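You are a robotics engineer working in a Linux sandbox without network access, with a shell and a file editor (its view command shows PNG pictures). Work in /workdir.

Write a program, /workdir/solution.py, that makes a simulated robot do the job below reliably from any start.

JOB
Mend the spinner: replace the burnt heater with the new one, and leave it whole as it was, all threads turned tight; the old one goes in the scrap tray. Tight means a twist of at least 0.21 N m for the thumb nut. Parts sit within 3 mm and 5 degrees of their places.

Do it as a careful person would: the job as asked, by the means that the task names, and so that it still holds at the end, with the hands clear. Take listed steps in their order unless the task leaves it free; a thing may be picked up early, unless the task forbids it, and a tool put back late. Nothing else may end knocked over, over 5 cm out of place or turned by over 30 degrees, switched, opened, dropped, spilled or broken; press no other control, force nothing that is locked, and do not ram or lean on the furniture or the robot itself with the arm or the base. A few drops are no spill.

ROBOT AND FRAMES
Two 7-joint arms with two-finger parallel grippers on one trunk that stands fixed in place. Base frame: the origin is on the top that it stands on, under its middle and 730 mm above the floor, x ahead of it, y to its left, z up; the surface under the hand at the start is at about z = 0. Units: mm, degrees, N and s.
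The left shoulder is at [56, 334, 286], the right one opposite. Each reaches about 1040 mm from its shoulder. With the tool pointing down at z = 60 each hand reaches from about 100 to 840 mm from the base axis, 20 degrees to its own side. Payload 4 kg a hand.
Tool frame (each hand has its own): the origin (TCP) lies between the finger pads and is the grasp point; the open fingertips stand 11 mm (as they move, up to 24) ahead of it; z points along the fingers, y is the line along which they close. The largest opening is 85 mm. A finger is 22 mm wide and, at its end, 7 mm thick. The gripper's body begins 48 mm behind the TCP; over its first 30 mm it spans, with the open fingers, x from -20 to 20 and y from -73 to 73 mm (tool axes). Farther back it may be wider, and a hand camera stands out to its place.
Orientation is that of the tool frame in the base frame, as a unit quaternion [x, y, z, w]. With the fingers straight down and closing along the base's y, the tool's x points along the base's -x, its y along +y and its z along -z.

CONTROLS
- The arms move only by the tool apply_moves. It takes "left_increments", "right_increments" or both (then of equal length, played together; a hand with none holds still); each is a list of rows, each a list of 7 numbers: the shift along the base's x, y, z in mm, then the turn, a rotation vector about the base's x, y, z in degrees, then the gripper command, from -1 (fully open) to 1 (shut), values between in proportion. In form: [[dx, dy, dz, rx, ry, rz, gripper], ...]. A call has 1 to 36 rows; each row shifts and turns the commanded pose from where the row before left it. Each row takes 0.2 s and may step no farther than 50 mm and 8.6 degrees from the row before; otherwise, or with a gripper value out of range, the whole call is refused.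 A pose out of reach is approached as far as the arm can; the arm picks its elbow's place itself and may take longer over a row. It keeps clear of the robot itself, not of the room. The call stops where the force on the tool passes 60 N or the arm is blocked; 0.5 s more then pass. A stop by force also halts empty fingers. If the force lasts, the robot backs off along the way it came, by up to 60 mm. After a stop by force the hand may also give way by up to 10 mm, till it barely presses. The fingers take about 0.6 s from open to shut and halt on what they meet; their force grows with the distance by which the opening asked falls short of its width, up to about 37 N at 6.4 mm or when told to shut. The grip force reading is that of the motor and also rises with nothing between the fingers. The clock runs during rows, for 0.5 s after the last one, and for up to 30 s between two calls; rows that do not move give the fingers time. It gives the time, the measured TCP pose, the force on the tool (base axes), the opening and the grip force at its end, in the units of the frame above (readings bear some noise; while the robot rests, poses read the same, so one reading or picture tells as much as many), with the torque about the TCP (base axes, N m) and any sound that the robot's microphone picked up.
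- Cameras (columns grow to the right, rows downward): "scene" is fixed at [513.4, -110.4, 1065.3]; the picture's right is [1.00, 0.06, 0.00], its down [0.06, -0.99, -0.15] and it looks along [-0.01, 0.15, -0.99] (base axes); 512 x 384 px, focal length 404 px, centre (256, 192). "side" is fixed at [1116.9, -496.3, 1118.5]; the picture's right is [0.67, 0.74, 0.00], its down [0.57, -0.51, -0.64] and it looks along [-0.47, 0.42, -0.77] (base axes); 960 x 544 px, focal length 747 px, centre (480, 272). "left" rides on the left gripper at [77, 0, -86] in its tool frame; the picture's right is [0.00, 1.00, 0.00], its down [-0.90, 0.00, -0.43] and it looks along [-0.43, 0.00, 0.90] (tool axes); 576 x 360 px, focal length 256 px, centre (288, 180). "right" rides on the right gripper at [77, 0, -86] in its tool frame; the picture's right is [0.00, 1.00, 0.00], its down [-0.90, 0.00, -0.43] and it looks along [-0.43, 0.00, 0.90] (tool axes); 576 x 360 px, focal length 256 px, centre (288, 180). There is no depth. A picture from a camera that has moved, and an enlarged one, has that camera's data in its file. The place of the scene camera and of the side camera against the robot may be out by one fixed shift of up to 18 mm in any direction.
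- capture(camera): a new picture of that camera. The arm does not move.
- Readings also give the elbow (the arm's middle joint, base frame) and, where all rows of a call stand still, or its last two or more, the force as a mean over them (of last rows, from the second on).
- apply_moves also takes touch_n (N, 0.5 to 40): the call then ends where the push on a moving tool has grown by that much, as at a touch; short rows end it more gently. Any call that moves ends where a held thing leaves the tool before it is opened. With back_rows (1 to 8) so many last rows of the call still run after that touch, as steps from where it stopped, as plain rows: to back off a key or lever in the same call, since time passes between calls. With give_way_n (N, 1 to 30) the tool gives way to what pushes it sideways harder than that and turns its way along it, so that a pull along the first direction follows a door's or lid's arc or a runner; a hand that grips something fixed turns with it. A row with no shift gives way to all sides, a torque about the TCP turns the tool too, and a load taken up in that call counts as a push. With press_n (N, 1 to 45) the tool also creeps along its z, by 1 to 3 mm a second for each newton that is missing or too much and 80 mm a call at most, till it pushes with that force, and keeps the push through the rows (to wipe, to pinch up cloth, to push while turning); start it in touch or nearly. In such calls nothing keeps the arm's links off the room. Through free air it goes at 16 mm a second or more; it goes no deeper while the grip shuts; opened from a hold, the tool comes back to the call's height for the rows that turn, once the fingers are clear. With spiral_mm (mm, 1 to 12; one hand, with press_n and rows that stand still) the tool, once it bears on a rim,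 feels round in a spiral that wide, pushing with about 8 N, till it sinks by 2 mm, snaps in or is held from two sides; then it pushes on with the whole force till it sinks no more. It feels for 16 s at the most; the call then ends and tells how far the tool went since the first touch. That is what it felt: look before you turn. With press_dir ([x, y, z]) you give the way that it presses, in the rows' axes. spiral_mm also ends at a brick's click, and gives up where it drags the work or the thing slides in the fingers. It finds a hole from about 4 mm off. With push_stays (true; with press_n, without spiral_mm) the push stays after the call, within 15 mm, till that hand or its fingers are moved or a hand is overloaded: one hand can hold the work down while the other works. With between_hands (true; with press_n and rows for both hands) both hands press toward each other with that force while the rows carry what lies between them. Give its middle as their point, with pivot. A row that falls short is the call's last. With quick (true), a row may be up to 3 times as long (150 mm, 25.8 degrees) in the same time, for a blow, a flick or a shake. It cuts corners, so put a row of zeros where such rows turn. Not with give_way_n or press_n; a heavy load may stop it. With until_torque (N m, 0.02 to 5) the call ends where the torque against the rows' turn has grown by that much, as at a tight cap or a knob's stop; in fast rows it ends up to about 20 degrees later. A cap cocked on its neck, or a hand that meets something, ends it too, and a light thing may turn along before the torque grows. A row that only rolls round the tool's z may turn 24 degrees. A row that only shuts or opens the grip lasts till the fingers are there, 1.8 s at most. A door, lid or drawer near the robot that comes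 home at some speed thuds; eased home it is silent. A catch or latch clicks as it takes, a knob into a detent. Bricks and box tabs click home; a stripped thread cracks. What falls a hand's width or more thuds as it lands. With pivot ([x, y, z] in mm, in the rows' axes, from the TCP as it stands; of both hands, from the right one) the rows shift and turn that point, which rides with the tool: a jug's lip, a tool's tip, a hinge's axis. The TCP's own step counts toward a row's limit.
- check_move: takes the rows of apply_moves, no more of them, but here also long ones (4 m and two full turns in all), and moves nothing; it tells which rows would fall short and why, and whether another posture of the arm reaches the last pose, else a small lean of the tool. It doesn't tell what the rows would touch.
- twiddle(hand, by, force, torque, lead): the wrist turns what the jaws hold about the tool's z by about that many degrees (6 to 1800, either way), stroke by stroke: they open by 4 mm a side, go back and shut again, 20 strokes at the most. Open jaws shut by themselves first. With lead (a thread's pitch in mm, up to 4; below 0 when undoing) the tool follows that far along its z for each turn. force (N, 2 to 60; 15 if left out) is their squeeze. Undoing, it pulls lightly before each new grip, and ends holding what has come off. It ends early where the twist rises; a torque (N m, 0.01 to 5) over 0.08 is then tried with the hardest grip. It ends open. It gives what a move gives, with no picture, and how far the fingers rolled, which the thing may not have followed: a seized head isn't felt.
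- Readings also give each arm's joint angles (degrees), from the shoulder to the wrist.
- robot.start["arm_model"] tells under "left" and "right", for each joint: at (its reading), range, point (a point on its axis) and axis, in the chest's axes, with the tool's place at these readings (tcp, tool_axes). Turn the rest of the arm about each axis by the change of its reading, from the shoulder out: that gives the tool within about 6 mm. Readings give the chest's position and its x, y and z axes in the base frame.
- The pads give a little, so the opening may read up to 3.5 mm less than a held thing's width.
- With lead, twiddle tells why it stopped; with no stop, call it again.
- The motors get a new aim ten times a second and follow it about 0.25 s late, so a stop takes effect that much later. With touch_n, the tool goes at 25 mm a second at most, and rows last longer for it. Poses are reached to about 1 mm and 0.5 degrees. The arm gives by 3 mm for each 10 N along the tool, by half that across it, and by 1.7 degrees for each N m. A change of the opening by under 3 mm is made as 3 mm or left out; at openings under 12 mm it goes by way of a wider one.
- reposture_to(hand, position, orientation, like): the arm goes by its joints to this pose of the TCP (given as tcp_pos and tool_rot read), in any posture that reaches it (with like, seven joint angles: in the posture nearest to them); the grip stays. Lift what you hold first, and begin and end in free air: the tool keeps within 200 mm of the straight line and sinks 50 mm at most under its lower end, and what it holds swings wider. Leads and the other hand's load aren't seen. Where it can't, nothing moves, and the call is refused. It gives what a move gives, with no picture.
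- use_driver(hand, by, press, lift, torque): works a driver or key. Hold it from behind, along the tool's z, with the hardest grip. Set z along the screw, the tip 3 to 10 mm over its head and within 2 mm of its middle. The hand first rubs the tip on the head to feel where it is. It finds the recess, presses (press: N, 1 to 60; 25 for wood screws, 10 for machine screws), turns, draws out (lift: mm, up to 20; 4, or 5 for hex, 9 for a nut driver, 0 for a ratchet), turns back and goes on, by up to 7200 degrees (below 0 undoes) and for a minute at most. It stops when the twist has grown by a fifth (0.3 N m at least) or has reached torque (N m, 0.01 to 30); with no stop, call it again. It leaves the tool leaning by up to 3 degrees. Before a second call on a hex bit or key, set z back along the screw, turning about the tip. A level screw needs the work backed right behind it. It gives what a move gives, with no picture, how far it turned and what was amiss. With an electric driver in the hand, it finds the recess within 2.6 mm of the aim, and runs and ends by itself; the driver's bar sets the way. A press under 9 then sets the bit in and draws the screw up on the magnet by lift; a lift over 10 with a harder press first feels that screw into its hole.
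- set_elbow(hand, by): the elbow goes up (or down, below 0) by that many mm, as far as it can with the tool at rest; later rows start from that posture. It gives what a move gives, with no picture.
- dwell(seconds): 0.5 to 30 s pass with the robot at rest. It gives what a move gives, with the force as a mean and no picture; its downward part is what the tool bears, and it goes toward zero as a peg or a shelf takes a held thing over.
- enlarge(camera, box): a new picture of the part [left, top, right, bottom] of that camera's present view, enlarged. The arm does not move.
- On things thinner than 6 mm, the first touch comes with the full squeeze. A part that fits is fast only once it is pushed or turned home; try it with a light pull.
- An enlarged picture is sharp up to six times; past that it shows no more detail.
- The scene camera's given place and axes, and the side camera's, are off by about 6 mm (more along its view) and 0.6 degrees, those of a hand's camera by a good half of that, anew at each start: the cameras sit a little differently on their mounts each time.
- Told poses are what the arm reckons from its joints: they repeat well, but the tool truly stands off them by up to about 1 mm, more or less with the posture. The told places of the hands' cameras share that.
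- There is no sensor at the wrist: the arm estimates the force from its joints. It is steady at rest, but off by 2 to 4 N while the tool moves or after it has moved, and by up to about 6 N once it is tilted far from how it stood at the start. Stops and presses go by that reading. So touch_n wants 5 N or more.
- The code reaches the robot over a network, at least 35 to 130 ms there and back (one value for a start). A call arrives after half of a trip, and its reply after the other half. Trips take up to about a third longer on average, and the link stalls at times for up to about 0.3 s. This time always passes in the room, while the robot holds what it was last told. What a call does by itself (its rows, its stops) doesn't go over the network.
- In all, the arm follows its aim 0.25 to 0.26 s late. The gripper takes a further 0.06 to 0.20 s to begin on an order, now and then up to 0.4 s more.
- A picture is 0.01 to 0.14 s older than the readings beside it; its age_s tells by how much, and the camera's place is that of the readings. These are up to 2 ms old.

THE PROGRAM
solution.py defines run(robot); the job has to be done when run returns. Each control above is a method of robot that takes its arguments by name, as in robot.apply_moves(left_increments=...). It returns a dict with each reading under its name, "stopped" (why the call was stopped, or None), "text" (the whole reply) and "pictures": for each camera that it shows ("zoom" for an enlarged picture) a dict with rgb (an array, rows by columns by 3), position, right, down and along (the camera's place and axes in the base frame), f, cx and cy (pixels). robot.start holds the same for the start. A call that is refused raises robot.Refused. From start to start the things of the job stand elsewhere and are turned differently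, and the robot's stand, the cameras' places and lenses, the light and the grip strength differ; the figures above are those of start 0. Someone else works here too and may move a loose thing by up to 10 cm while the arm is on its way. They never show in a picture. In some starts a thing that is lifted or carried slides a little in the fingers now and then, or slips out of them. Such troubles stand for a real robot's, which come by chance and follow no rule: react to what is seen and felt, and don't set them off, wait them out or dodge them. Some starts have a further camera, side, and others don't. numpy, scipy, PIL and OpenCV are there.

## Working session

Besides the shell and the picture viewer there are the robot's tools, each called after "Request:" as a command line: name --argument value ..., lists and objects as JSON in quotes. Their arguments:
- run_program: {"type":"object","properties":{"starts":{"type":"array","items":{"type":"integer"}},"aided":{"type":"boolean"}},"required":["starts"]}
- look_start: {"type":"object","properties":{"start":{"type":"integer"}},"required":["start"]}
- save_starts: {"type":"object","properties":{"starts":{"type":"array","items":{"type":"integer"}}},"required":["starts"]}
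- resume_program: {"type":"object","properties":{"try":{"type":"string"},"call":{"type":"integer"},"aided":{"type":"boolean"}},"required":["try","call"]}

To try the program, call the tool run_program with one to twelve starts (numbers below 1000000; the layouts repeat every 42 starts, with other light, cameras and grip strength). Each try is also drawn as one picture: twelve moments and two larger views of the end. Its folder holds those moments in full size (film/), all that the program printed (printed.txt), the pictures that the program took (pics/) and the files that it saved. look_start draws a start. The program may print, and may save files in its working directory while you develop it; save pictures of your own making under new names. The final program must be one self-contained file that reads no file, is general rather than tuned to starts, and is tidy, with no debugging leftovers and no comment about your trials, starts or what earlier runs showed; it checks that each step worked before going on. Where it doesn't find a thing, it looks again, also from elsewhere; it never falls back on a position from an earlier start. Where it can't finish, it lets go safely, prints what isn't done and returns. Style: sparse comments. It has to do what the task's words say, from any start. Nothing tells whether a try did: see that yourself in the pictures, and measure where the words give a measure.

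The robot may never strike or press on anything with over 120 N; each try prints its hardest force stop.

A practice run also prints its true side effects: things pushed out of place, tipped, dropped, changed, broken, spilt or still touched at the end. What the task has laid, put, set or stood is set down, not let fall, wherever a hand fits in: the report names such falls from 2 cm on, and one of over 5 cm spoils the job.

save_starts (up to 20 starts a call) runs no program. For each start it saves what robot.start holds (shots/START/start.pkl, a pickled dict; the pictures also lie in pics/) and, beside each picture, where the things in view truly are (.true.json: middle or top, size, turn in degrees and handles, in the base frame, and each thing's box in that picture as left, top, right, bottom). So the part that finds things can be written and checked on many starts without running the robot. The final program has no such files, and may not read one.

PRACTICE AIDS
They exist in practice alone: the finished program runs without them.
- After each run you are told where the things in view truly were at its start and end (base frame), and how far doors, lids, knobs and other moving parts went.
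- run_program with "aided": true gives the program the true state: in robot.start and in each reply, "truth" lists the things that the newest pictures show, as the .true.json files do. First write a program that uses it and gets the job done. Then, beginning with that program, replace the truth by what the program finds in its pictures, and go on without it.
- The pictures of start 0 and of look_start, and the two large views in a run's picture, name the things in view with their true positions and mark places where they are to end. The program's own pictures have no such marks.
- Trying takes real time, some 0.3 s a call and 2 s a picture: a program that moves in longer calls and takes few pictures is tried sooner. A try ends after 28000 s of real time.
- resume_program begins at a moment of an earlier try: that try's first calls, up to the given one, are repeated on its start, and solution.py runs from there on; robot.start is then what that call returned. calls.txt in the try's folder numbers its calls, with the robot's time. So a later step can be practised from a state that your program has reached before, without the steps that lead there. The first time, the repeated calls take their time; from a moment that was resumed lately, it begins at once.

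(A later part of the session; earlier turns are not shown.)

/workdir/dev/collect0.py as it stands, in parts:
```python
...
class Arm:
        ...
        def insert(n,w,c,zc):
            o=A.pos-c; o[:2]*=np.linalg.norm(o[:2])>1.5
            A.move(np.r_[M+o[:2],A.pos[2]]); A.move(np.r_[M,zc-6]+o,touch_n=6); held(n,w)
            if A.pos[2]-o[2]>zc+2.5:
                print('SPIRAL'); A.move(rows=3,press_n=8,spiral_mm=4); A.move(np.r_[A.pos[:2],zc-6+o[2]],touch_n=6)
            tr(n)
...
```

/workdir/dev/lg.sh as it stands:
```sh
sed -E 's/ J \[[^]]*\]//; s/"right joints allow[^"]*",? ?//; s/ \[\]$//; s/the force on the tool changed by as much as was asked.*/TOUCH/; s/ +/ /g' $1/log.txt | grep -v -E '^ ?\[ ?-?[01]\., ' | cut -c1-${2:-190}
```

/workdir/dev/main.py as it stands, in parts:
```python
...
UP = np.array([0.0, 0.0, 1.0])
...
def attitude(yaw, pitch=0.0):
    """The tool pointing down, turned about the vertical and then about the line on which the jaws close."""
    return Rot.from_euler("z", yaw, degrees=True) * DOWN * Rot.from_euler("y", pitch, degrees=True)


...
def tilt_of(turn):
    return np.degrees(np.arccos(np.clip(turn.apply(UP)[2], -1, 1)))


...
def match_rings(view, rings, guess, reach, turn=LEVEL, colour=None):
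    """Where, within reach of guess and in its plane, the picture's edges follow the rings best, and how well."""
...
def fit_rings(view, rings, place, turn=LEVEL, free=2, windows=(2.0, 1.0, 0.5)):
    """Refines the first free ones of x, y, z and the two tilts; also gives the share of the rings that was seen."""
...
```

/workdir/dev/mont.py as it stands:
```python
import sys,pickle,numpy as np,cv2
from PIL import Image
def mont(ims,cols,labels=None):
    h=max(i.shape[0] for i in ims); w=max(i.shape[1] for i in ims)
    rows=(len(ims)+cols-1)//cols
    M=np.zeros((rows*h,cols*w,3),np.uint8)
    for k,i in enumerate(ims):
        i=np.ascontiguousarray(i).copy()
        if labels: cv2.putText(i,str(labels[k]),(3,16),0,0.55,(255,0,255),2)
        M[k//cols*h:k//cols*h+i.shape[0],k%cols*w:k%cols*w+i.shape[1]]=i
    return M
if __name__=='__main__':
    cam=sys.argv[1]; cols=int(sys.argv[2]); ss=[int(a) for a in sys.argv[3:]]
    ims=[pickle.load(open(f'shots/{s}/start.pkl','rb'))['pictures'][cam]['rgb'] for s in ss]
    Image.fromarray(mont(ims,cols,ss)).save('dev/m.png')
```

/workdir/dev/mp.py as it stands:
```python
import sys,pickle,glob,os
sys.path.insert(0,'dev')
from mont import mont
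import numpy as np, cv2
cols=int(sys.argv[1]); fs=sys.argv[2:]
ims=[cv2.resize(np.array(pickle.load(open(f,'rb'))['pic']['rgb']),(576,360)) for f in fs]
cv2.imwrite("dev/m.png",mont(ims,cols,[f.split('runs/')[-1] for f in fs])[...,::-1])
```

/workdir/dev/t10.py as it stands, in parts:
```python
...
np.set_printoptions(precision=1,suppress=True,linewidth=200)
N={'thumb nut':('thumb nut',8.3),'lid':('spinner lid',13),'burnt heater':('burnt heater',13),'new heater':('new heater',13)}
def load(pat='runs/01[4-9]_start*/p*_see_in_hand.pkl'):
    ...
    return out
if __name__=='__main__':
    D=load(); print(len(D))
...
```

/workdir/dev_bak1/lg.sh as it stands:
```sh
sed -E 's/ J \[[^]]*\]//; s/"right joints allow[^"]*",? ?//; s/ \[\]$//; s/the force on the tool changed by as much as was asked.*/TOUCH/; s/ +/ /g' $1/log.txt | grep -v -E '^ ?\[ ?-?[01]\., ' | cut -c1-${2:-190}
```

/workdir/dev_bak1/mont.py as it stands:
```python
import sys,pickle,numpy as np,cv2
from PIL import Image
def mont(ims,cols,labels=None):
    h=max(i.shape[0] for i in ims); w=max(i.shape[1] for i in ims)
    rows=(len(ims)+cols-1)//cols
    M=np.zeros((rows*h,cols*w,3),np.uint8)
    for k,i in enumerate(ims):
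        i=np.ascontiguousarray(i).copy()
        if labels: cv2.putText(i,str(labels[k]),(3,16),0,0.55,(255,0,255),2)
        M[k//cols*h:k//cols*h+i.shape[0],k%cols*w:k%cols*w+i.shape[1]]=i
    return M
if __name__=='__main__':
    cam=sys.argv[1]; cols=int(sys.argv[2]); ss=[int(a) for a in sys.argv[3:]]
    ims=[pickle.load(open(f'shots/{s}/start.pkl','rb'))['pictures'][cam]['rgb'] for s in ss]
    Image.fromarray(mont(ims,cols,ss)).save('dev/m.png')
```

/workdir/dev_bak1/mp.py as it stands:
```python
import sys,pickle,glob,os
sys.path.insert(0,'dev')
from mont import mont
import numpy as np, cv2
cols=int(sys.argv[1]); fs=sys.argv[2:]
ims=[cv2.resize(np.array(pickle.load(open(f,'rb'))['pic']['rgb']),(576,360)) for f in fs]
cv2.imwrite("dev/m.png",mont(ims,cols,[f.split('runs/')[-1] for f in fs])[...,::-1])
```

View /workdir/dev/m.png

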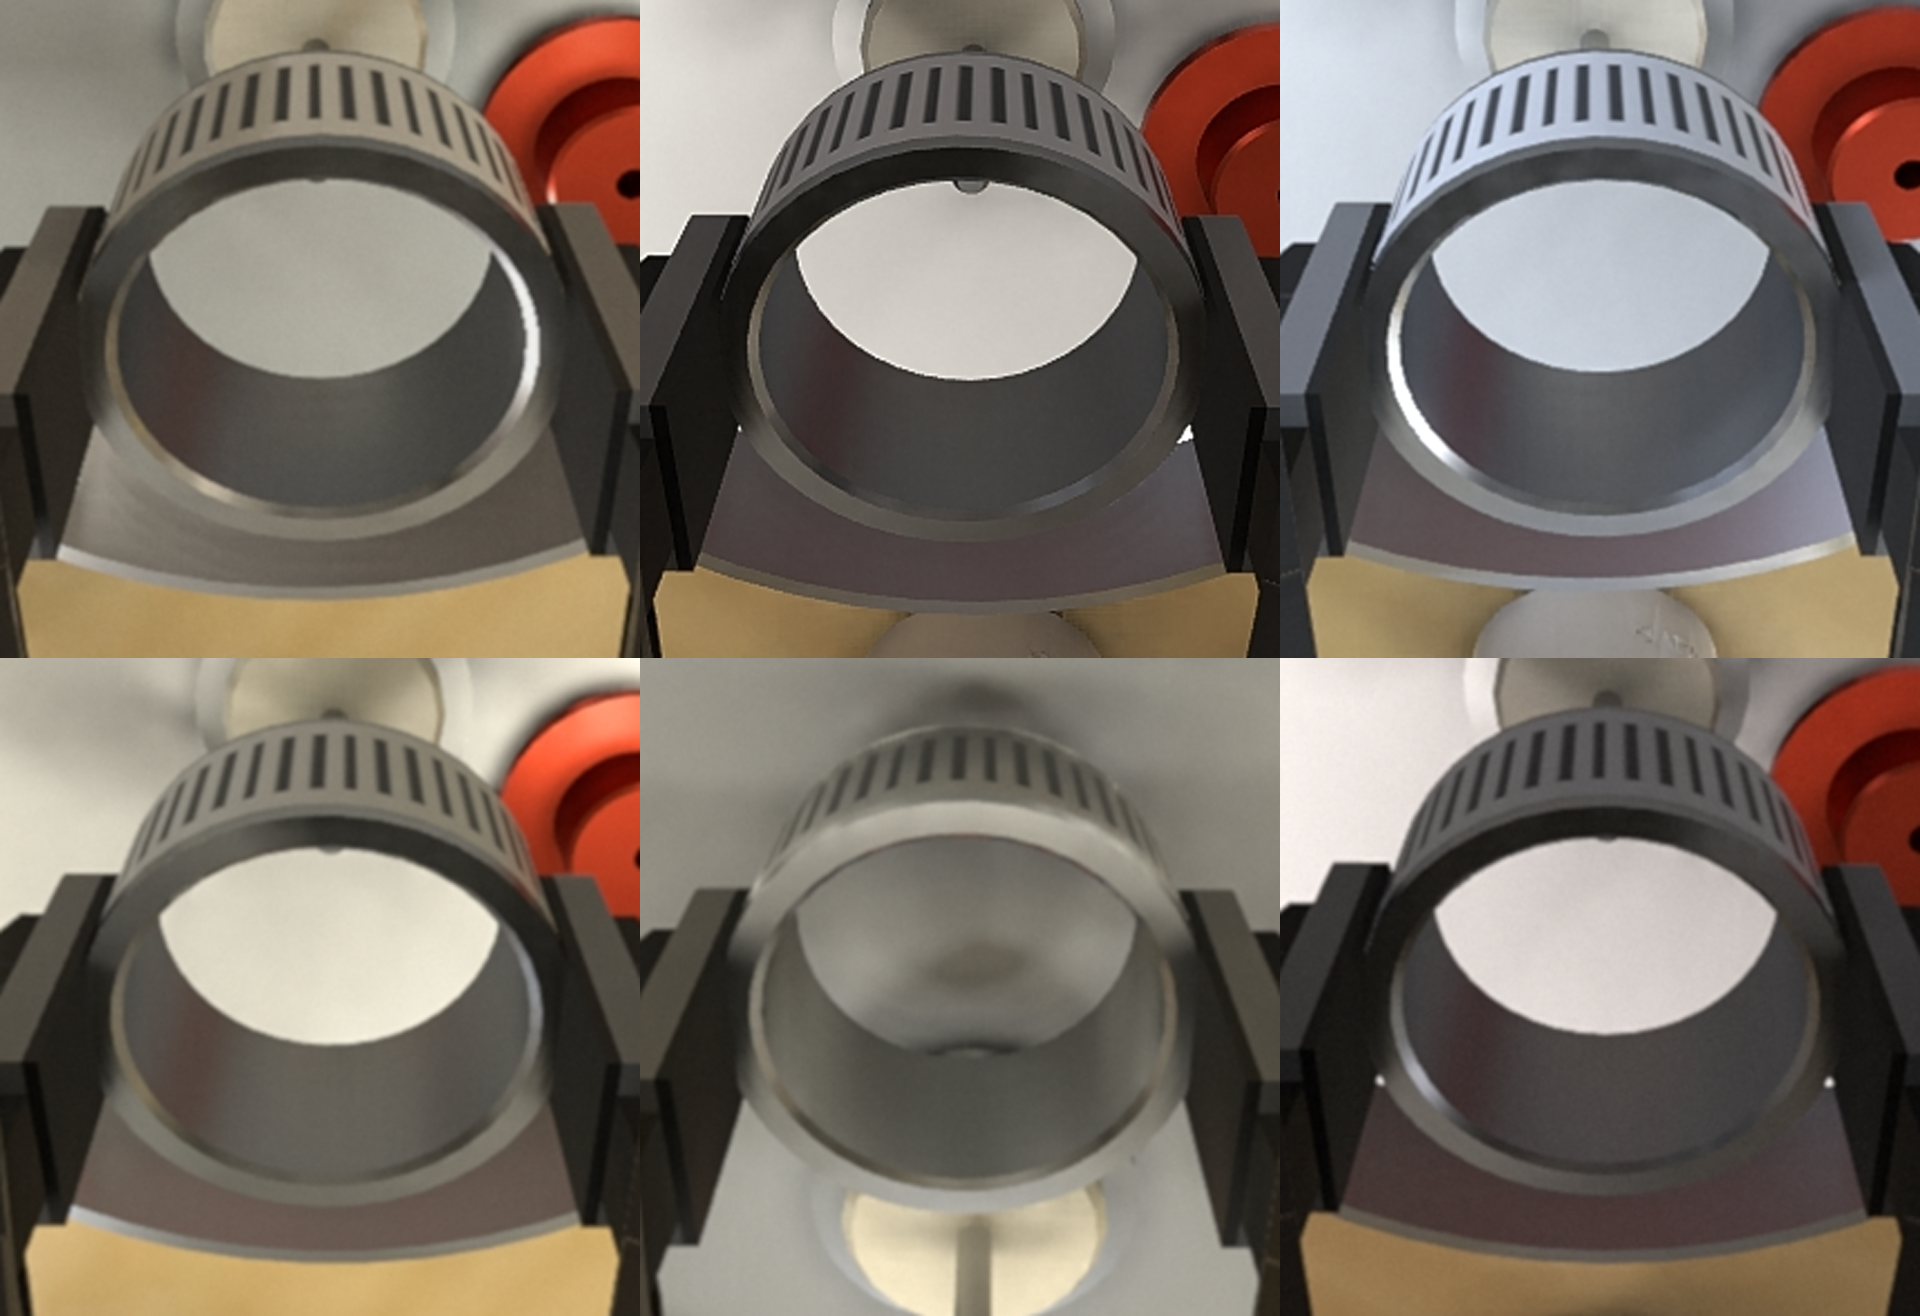

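```bash
cd /workdir && nproc && cat > dev/t12.py <<'EOF'
import sys,time; sys.path.insert(0,'dev')
from t10 import *
from multiprocessing import Pool
D=load()
NUT=[(13.15,0.0),(3.3,0.0)]; LID=[(16.0,0.0),(3.57,0.0),(29.0,-17.0)]
H0=[(28.0,0.0),(23.6,-0.8),(23.5,-25.5)]
H1=[(27.0,0.0),(24.5,0.0),(28.0,-1.0),(23.5,-1.0),(23.5,-25.2),(28,-25.2)]
H2=[(27.3,0.0),(24.3,0.0),(23.5,-1.0),(23.5,-25.2),(28,-25.2)]
H3=[(28.0,-0.5),(24.3,0.0),(23.5,-1.0),(23.5,-25.2)]
def est(view,rings,offset,pitch,pen):
    level=view.tool_rot*attitude(0,pitch).inv()
    guess=view.tool_pos+view.tool_rot.apply(offset)
    fits=[]
    for drop in range(-3,19,3):
        place,s=match_rings(view,rings[:3] if len(rings)<4 else rings,guess-level.apply(drop*UP),6,level)
        p,t,seen=fit_rings(view,rings,place,level,5,(2.0,1.0,0.5))
        slide=level.inv().apply(p-guess)
        fits.append((seen-pen*(abs(slide[0])+abs(slide[1])+max(slide[2],0)),seen,p,t))
    _,seen,p,t=max(fits,key=lambda f:f[0])
    return view.tool_rot.inv().apply(p-view.tool_pos),tilt_of(level.inv()*t),seen
def one(a):
    i,H,pen=a; d=D[i]; rings={'thumb nut':NUT,'lid':LID}.get(d['held'],H)
    o,t,seen=est(d['v'],rings,*d['first'],pen)
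    return np.r_[attitude(0,d['first'][1]).apply(o-d['true']),t,seen]
def rep(name,idx,E):
    E=np.array(E); print(name,len(E),'mean',np.round(E.mean(0),2).tolist(),'sd',np.round(E.std(0),2).tolist(),'max',np.round(abs(E).max(0),1)[:4].tolist(),'minseen %.2f'%E[:,4].min())
    for i,e in zip(idx,E):
        if abs(e[0])>1.6 or abs(e[2])>2.2 or e[3]>5: print('     ',D[i]['f'][5:22],D[i]['held'],e,'%.2f'%e[4])
if __name__=='__main__':
  with Pool(8) as P:
    for held in ('thumb nut','lid'):
        idx=[i for i,d in enumerate(D) if d['held']==held]
        rep(held,idx,P.map(one,[(i,H0,0.02) for i in idx]))
    for n,H in (('H0',H0),('H1',H1),('H2',H2),('H3',H3)):
      for held in ('new heater','burnt heater'):
        idx=[i for i,d in enumerate(D) if d['held']==held]
        rep(n+held,idx,P.map(one,[(i,H,0.02) for i in idx]))
EOF
OMP_NUM_THREADS=1 timeout 550 python3 dev/t12.py
```

```text
2
thumb nut 47 mean [0.33, 0.05, -0.14, 0.44, 0.99] sd [0.41, 0.44, 0.38, 0.36, 0.02] max [1.3, 1.3, 0.9, 2.1] minseen 0.89
lid 50 mean [-0.2, 0.06, 0.18, 0.39, 0.83] sd [0.48, 0.45, 0.39, 0.19, 0.02] max [2.1, 1.2, 1.0, 0.9] minseen 0.76
      016_start6/p019_s lid [-2.1  0.1  0.6  0.7  0.8] 0.85
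H0new heater 25 mean [0.41, 0.04, -0.35, 0.86, 0.73] sd [0.85, 0.35, 0.99, 0.2, 0.09] max [3.1, 0.9, 4.3, 1.2] minseen 0.41
      016_start14/p034_ new heater [-1.7  0.3  4.3  0.4  0.5] 0.55
      016_start14/p035_ new heater [ 3.1 -0.3  0.2  0.6  0.4] 0.41
H0burnt heater 29 mean [-0.11, 0.24, -0.35, 2.19, 0.74] sd [0.52, 0.61, 0.43, 2.28, 0.11] max [1.2, 2.1, 1.4, 7.6] minseen 0.55
      016_start10/p030_ burnt heater [-1.   1.   0.3  7.6  0.7] 0.68
      016_start10/p032_ burnt heater [-0.5  0.4 -0.2  7.3  0.7] 0.67
      016_start10/p034_ burnt heater [-0.4  0.9 -0.2  7.5  0.7] 0.72
      016_start10/p035_ burnt heater [ 0.4  0.8 -0.4  7.4  0.7] 0.74
H1new heater 25 mean [-0.47, 0.1, 0.45, 0.82, 0.48] sd [0.77, 0.39, 1.02, 0.65, 0.04] max [1.8, 1.1, 3.8, 3.2] minseen 0.33
      016_start14/p035_ new heater [ 1.8  1.1 -3.8  3.2  0.3] 0.33
      016_start9/p028_s new heater [-1.8 -0.3  0.7  1.3  0.5] 0.51
H1burnt heater 29 mean [-0.6, 0.22, 1.06, 1.2, 0.48] sd [0.76, 0.62, 0.61, 1.61, 0.08] max [2.9, 2.1, 2.1, 6.6] minseen 0.32
      016_start10/p030_ burnt heater [-1.2  1.1  1.9  5.7  0.4] 0.42
      016_start10/p032_ burnt heater [-1.3  0.5  1.5  6.6  0.4] 0.41
      016_start10/p035_ burnt heater [2.9 1.  0.3 3.1 0.3] 0.34
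H2new heater 25 mean [-0.5, 0.09, 0.71, 0.48, 0.58] sd [0.51, 0.36, 0.35, 0.71, 0.04] max [1.4, 0.9, 1.3, 3.9] minseen 0.49
H2burnt heater 29 mean [-0.58, 0.25, 0.93, 1.05, 0.52] sd [0.3, 0.6, 0.48, 1.31, 0.09] max [1.1, 2.1, 1.8, 5.5] minseen 0.33
      016_start10/p030_ burnt heater [-1.   1.   1.6  5.5  0.5] 0.51
H3new heater 25 mean [-0.21, 0.08, 0.52, 0.35, 0.76] sd [0.52, 0.35, 0.33, 0.51, 0.06] max [1.1, 0.9, 1.5, 2.7] minseen 0.56
H3burnt heater 29 mean [-0.3, 0.26, 0.47, 1.54, 0.7] sd [0.38, 0.61, 0.37, 2.09, 0.1] max [1.2, 2.0, 1.2, 6.6] minseen 0.49
      016_start10/p030_ burnt heater [-0.5  1.1  1.   5.7  0.7] 0.67
      016_start10/p032_ burnt heater [-0.7  0.5  0.6  6.6  0.7] 0.65
      016_start10/p034_ burnt heater [-1.   0.8  1.   6.6  0.6] 0.60
      016_start10/p035_ burnt heater [0.  0.8 0.6 6.6 0.7] 0.66
```

```bash
cd /workdir && ls runs/016_start6/*.pkl | sed -n '24,44p' | tr '\n' ' '; python3 - <<'EOF'
import pickle,glob
for f in sorted(glob.glob('runs/016_start6/p*.pkl')):
    d=pickle.load(open(f,'rb'))
    s=[(t['name'],t.get('centre',t.get('top')),t.get('turn'),t.get('size')) for t in d['truth'] if t['name'] in('new heater','spares tray')]
    if s and 24<=int(f.split('/p')[1][:3])<=36: print(f[-22:],s)
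EOF
python3 dev/mp.py 4 $(ls runs/016_start6/p*.pkl | sed -n '27,34p')
```

```text
runs/016_start6/p024_see_scrap.pkl runs/016_start6/p025_measure.pkl runs/016_start6/p026_measure.pkl runs/016_start6/p027_see_machine.pkl runs/016_start6/p028_locate.pkl runs/016_start6/p029_measure.pkl runs/016_start6/p030_measure.pkl runs/016_start6/p031_measure.pkl runs/016_start6/p032_measure.pkl runs/016_start6/p033_measure.pkl runs/016_start6/p034_measure.pkl runs/016_start6/p035_measure.pkl runs/016_start6/p036_measure.pkl runs/016_start6/p037_measure.pkl runs/016_start6/p038_measure.pkl rt6/p024_see_scrap.pkl [('new heater', [188.0, 100.0, 17.0], None, [56.0, 56.0, 26.0])]
tart6/p025_measure.pkl [('new heater', [188.0, 100.0, 17.0], None, [56.0, 56.0, 26.0]), ('spares tray', [189.0, 104.0, 11.0], None, [150.0, 130.0, 22.0])]
tart6/p026_measure.pkl [('new heater', [171.0, 126.0, 17.0], None, [56.0, 56.0, 26.0]), ('spares tray', [189.0, 104.0, 11.0], None, [150.0, 130.0, 22.0])]
6/p027_see_machine.pkl [('new heater', [171.0, 126.0, 17.0], None, [56.0, 56.0, 26.0]), ('spares tray', [189.0, 104.0, 11.0], None, [150.0, 130.0, 22.0])]
start6/p028_locate.pkl [('new heater', [171.0, 126.0, 17.0], None, [56.0, 56.0, 26.0]), ('spares tray', [189.0, 104.0, 11.0], None, [150.0, 130.0, 22.0])]
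tart6/p029_measure.pkl [('new heater', [171.0, 126.0, 17.0], None, [56.0, 56.0, 26.0]), ('spares tray', [189.0, 104.0, 11.0], None, [150.0, 130.0, 22.0])]
tart6/p030_measure.pkl [('new heater', [171.0, 126.0, 17.0], None, [56.0, 56.0, 26.0]), ('spares tray', [189.0, 104.0, 11.0], None, [150.0, 130.0, 22.0])]
tart6/p031_measure.pkl [('new heater', [169.0, 126.0, 17.0], None, [56.0, 56.0, 26.0]), ('spares tray', [194.0, 103.0, 11.0], None, [150.0, 130.0, 22.0])]
tart6/p032_measure.pkl [('new heater', [169.0, 126.0, 17.0], None, [56.0, 56.0, 26.0]), ('spares tray', [194.0, 103.0, 11.0], None, [150.0, 130.0, 22.0])]
tart6/p033_measure.pkl [('new heater', [169.0, 127.0, 17.0], None, [56.0, 56.0, 26.0]), ('spares tray', [194.0, 104.0, 11.0], None, [150.0, 130.0, 22.0])]
tart6/p034_measure.pkl [('new heater', [169.0, 127.0, 17.0], None, [56.0, 56.0, 26.0]), ('spares tray', [194.0, 104.0, 11.0], None, [150.0, 130.0, 22.0])]
tart6/p035_measure.pkl [('new heater', [170.0, 128.0, 17.0], None, [56.0, 56.0, 26.0]), ('spares tray', [195.0, 105.0, 11.0], None, [150.0, 130.0, 22.0])]
tart6/p036_measure.pkl [('new heater', [170.0, 128.0, 17.0], None, [56.0, 56.0, 26.0]), ('spares tray', [195.0, 105.0, 11.0], None, [150.0, 130.0, 22.0])]
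```

View /workdir/dev/m.png

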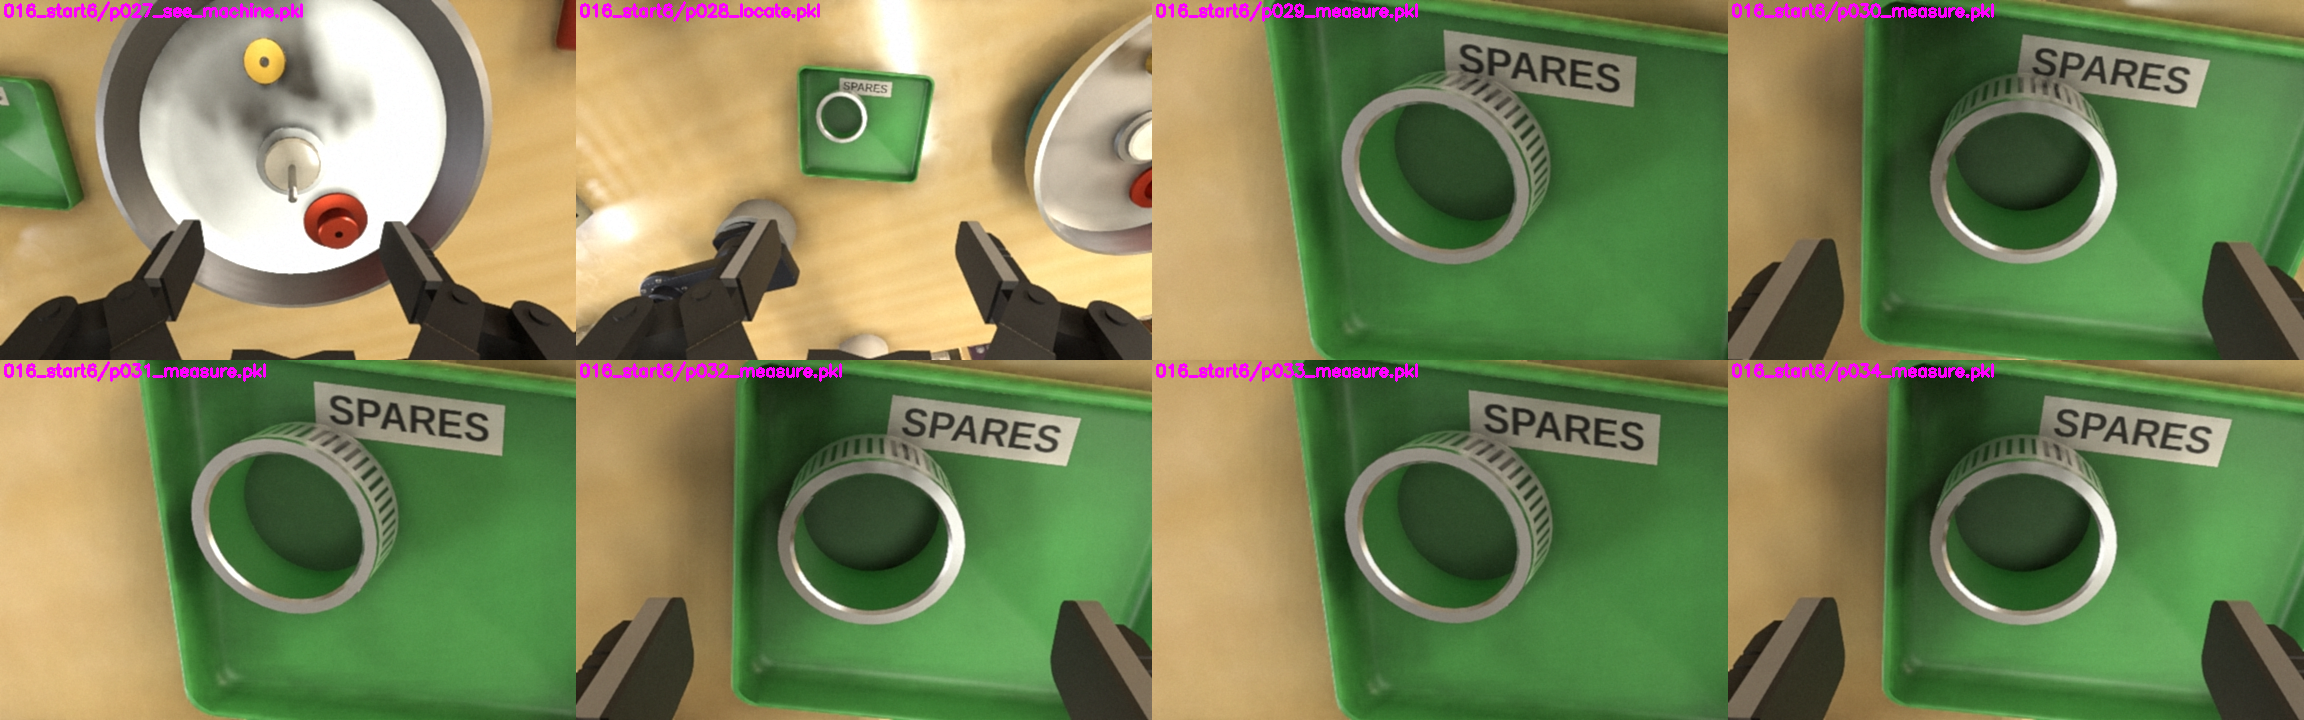

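```bash
cd /workdir && sh dev/lg.sh runs/016_start6 220 | awk '/pic 30 /,/pic 33 /' | head -50; sh dev/lg.sh runs/016_start7 220 | awk '/> pick new/,/< pick/' | tail -9
```

```text
 pic 30 {'camera': 'right', 'box': [149, 104, 428, 278]}
 . match_pose 1 [172.4 125. 29.4] 0.75 tilt 0
 . fit_rings [172.7 125.4 29.7] tilt 0.9 seen 0.76
 . triangulate [172.9 125.7 30.3]
 . fit_rings [172.7 125.3 30. ] tilt 0.0 seen 0.71
 < measure ((([172.7, 125.3, 30. ]), 'tilt 0.0'), 'TRUE', (([171., 126., 30.]), 0, 'age', 0))
 < locate 
 #160 t326 appl 1[0. 0. 0. 0. 0. 0.] g-0.73 -> [171.9, 125.5, 81.4] F [0.1, 0.0, -1.6] Mz 0.06 w 73.2 0.0
 #161 t327 appl 1[ 0.4 -0.3 -11.4 0. 0. 0. ] g-0.73 -> [172.4, 125.9, 70.5] F [0.8, -1.1, -1.3] Mz 0.03 w 73.2 0.1
 #162 t330 appl 9[ 0. -0.1 -40.1 0. 0. 0. ] g-0.73 {'touch_n': 8} -> [173.0, 125.9, 31.3] F [-0.3, -1.8, 1.3] Mz -0.07 w 73.7 0.8
 > hold new heater [172.7 125.3 30. ]
 #163 t331 appl 1[0. 0. 0. 0. 0. 0.] g1.00 -> [171.3, 128.3, 35.5] F [-0.3, -0.9, 10.6] Mz -0.19 w 55.1 39.6
 < hold (True, (([-2.6, 0. , 5.5]), (0.40578124449818914)))
 #164 t333 appl 8[ 1.4 -3. 39.5 -0.2 -0.7 0. ] g1.00 {'touch_n': 14} -> [173.8, 122.1, 70.2] F [0.6, 1.1, -1.9] Mz -0.18 w 55.1 40.1
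 #165 t336 appl 9[ -1.1 3.2 -40.2 0.2 0.7 0. ] g1.00 {'touch_n': 6} -> [172.6, 125.5, 36.7] F [0.9, -0.1, -1.0] Mz 0.05 w 55.1 39.6 ["stopped in row 9 (right hand): TOUCH
 > release
 #166 t337 appl 1[0. 0. 0. 0.1 0.2 0. ] g-0.68 -> [173.3, 125.4, 36.8] F [1.8, -1.0, -2.0] Mz -0.01 w 72.4 0.1
 #167 t338 appl 3[ 0. 0. 45. 0. 0. 0.] g-0.68 -> [173.4, 125.7, 81.5] F [-0.3, -0.8, -1.2] Mz -0.06 w 72.4 0.0
 < release None
 #168 t339 appl 1[0. 0. 0. 0. 0. 0.] g-0.68 -> [173.3, 125.5, 81.0] F [-0.1, -1.2, -1.3] Mz -0.05 w 72.4 0.1
 > locate new heater
 #169 t340 appl 1[0. 0. 0. 0. 0. 0.] g-1.00 -> [173.8, 125.1, 81.2] F [-0.3, -1.4, -0.8] Mz -0.02 w 85.3 0.1
 > measure new heater [172. 122.9 31.2]
 #170 t341 appl 2[ 0. 0. 78.3 0. 0. 0. ] g-1.00 -> [172.9, 125.3, 160.1] F [0.3, 0.0, -1.9] Mz 0.03 w 85.3 0.0
 #171 t342 appl 3[ 96.3 -26.5 0. 0. 0. -0.2] g-1.00 -> [270.3, 98.7, 160.1] F [0.5, -0.9, -1.8] Mz 0.06 w 85.3 0.1
 !!MOVED spares tray [189. 104. 11.] [194. 103. 11.]
 pic 31 {'camera': 'right', 'box': [80, 90, 276, 213]}
 . match_pose 1 [171.4 126.7 31.2] 0.71 tilt 0
 . fit_rings [170. 126.5 29.1] tilt 0.5 seen 0.78
 #174 t345 appl 3[-99.4 27.6 0. 0. 0. 0.3] g-1.00 -> [169.6, 126.4, 160.0] F [1.0, -1.0, -1.5] Mz 0.04 w 85.3 0.0
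 #175 t348 appl 8[ 0.1 0. -78.9 0. 0. 0. ] g-1.00 {'touch_n': 12} -> [170.5, 126.5, 80.3] F [-0.1, -0.4, -1.3] Mz 0.16 w 85.3 0.1
 pic 32 {'camera': 'right', 'box': [148, 104, 428, 279]}
 . match_pose 1 [170.7 125.3 29.1] 0.74 tilt 0
 . fit_rings [170.7 126. 29.6] tilt 0.8 seen 0.78
 . triangulate [170.9 126.8 30.9]
 . fit_rings [170.6 126.1 30. ] tilt 0.0 seen 0.69
 < measure ((([170.6, 126.1, 30. ]), 'tilt 0.0'), 'TRUE', (([169., 126., 30.]), 0, 'age', 0))
 < locate 
 #178 t351 appl 1[0. 0. 0. 0. 0. 0.] g-0.73 -> [170.6, 126.5, 80.7] F [-0.1, -0.4, -1.3] Mz 0.16 w 74.5 0.1
 #179 t352 appl 1[ 0.5 -0.4 -10.9 0. 0. -0.1] g-0.73 -> [170.6, 126.1, 70.1] F [0.9, -0.7, 0.1] Mz 0.1 w 74.5 0.0
 #180 t354 appl 9[ 0. 0. -40. 0. 0. 0.] g-0.73 {'touch_n': 8} -> [170.8, 126.1, 36.8] F [2.0, 0.3, 2.2] Mz -0.07 w 74.5 0.6 ["stopped in row 9 (right hand): TOUCH
 #181 t355 appl 2[ 0. 0. 43.2 -0.1 -0.3 0. ] g-0.73 -> [170.6, 125.5, 79.3] F [0.9, -1.3, -2.1] Mz -0.06 w 74.5 0.0
 > locate new heater
 #182 t356 appl 1[0. 0. 0. 0. 0. 0.] g-1.00 -> [170.5, 125.6, 79.4] F [0.8, -1.2, -1.9] Mz -0.05 w 85.3 0.0
 > measure new heater [170.6 126.1 30. ]
 #183 t358 appl 3[ 0. 0. 80.2 0. 0. 0. ] g-1.00 -> [170.6, 126.0, 160.3] F [-0.3, -0.8, -0.3] Mz 0.06 w 85.3 0.0
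 #184 t359 appl 3[ 97.1 -23.5 -0.1 0.1 0. 0.3] g-1.00 -> [268.6, 101.9, 159.5] F [-0.4, -1.1, -1.0] Mz -0.05 w 85.3 0.0
 pic 33 {'camera': 'right', 'box': [81, 90, 277, 212]}
 < locate 
 #144 t292 appl 1[0. 0. 0. 0. 0. 0.] g-0.73 -> [149.2, 118.7, 81.4] F [0.9, 0.3, 1.7] Mz 0.07 w 73.3 0.1
 #145 t293 appl 1[ 0.5 -0.4 -11.1 0. 0. 0. ] g-0.73 -> [149.4, 118.2, 69.9] F [0.4, 0.9, 1.0] Mz 0.01 w 73.3 0.0
 #146 t295 appl 9[ 0. 0. -40. 0. 0. 0.] g-0.73 {'touch_n': 8} -> [150.0, 118.0, 29.9] F [0.2, 0.1, 1.0] Mz 0.02 w 73.3 0.0
 > hold new heater [149.5 118.1 30. ]
 #147 t297 appl 1[0. 0. 0. 0. 0. 0.] g1.00 -> [150.1, 117.9, 29.8] F [0.0, 0.3, 1.0] Mz 0.03 w 54.7 42.4
 < hold (True, (([ 0.1, -0. , -0.2]), (0.0)))
 #148 t299 appl 10[-0.2 0. 45. 0. 0. 0. ] g1.00 {'touch_n': 14} -> [149.3, 117.9, 74.9] F [1.1, 0.4, -0.7] Mz -0.14 w 54.7 42.4
 < pick None
```

```bash
cd /workdir && python3 - <<'EOF'
import json,glob,numpy as np,pickle
R=[]
for s in range(42):
    T={}
    for f in glob.glob(f'shots/{s}/pics/*.true.json')+glob.glob(f'shots/{s}/*.true.json'):
        j=json.load(open(f))
        for t in (j if isinstance(j,list) else j.get('things',[])): T[t['name']]=np.array(t.get('centre',t.get('top')))
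    sh=np.array([56,-334]); d=lambda n: np.linalg.norm(T[n][:2]-sh) if n in T else np.nan
    off=np.linalg.norm((T['new heater']-T['spares tray'])[:2]) if 'new heater' in T and 'spares tray' in T else np.nan
    R.append((s,d('hire floss maker'),d('spares tray'),d('scrap tray'),off))
R=np.array(R); np.set_printoptions(precision=0,suppress=True,linewidth=250)
for k,n in ((1,'machine'),(2,'spares'),(3,'scrap'),(4,'off')):
    o=np.argsort(R[:,k]); print(n,' '.join('%d:%.0f'%(R[i,0],R[i,k]) for i in o))
EOF
```

```text
machine 38:228 5:243 11:259 27:260 33:273 34:273 10:285 22:285 16:285 36:287 4:289 41:291 32:298 18:322 7:330 29:350 12:430 15:448 20:450 2:474 13:474 3:488 24:491 17:498 31:502 40:509 21:511 8:512 9:513 0:513 1:514 19:514 25:520 39:523 26:525 28:528 30:530 37:545 6:547 23:547 14:549 35:570
spares 37:368 35:375 30:388 13:392 24:402 1:408 19:415 2:446 20:448 3:451 6:458 39:474 15:481 9:490 26:494 34:495 12:503 8:505 31:518 18:614 41:nan 29:nan 32:nan 33:nan 36:nan 38:nan 40:nan 0:nan 28:nan 27:nan 25:nan 23:nan 22:nan 21:nan 17:nan 16:nan 14:nan 11:nan 10:nan 7:nan 5:nan 4:nan
scrap 22:227 18:299 4:311 38:466 27:473 34:504 16:510 32:518 11:528 10:532 29:550 36:551 33:555 5:560 41:561 7:568 13:761 15:768 26:776 39:783 24:784 20:786 17:788 12:791 2:792 9:793 1:794 19:800 35:801 40:814 3:815 30:823 23:829 14:832 28:836 0:841 6:847 25:848 21:853 8:854 31:859 37:875
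off 2:3 30:4 37:4 31:4 24:4 8:4 39:4 6:4 26:4 9:4 12:4 13:4 3:4 15:4 18:4 19:4 20:4 1:4 34:4 35:4 41:nan 29:nan 32:nan 33:nan 36:nan 38:nan 40:nan 0:nan 28:nan 27:nan 25:nan 23:nan 22:nan 21:nan 17:nan 16:nan 14:nan 11:nan 10:nan 7:nan 5:nan 4:nan
```

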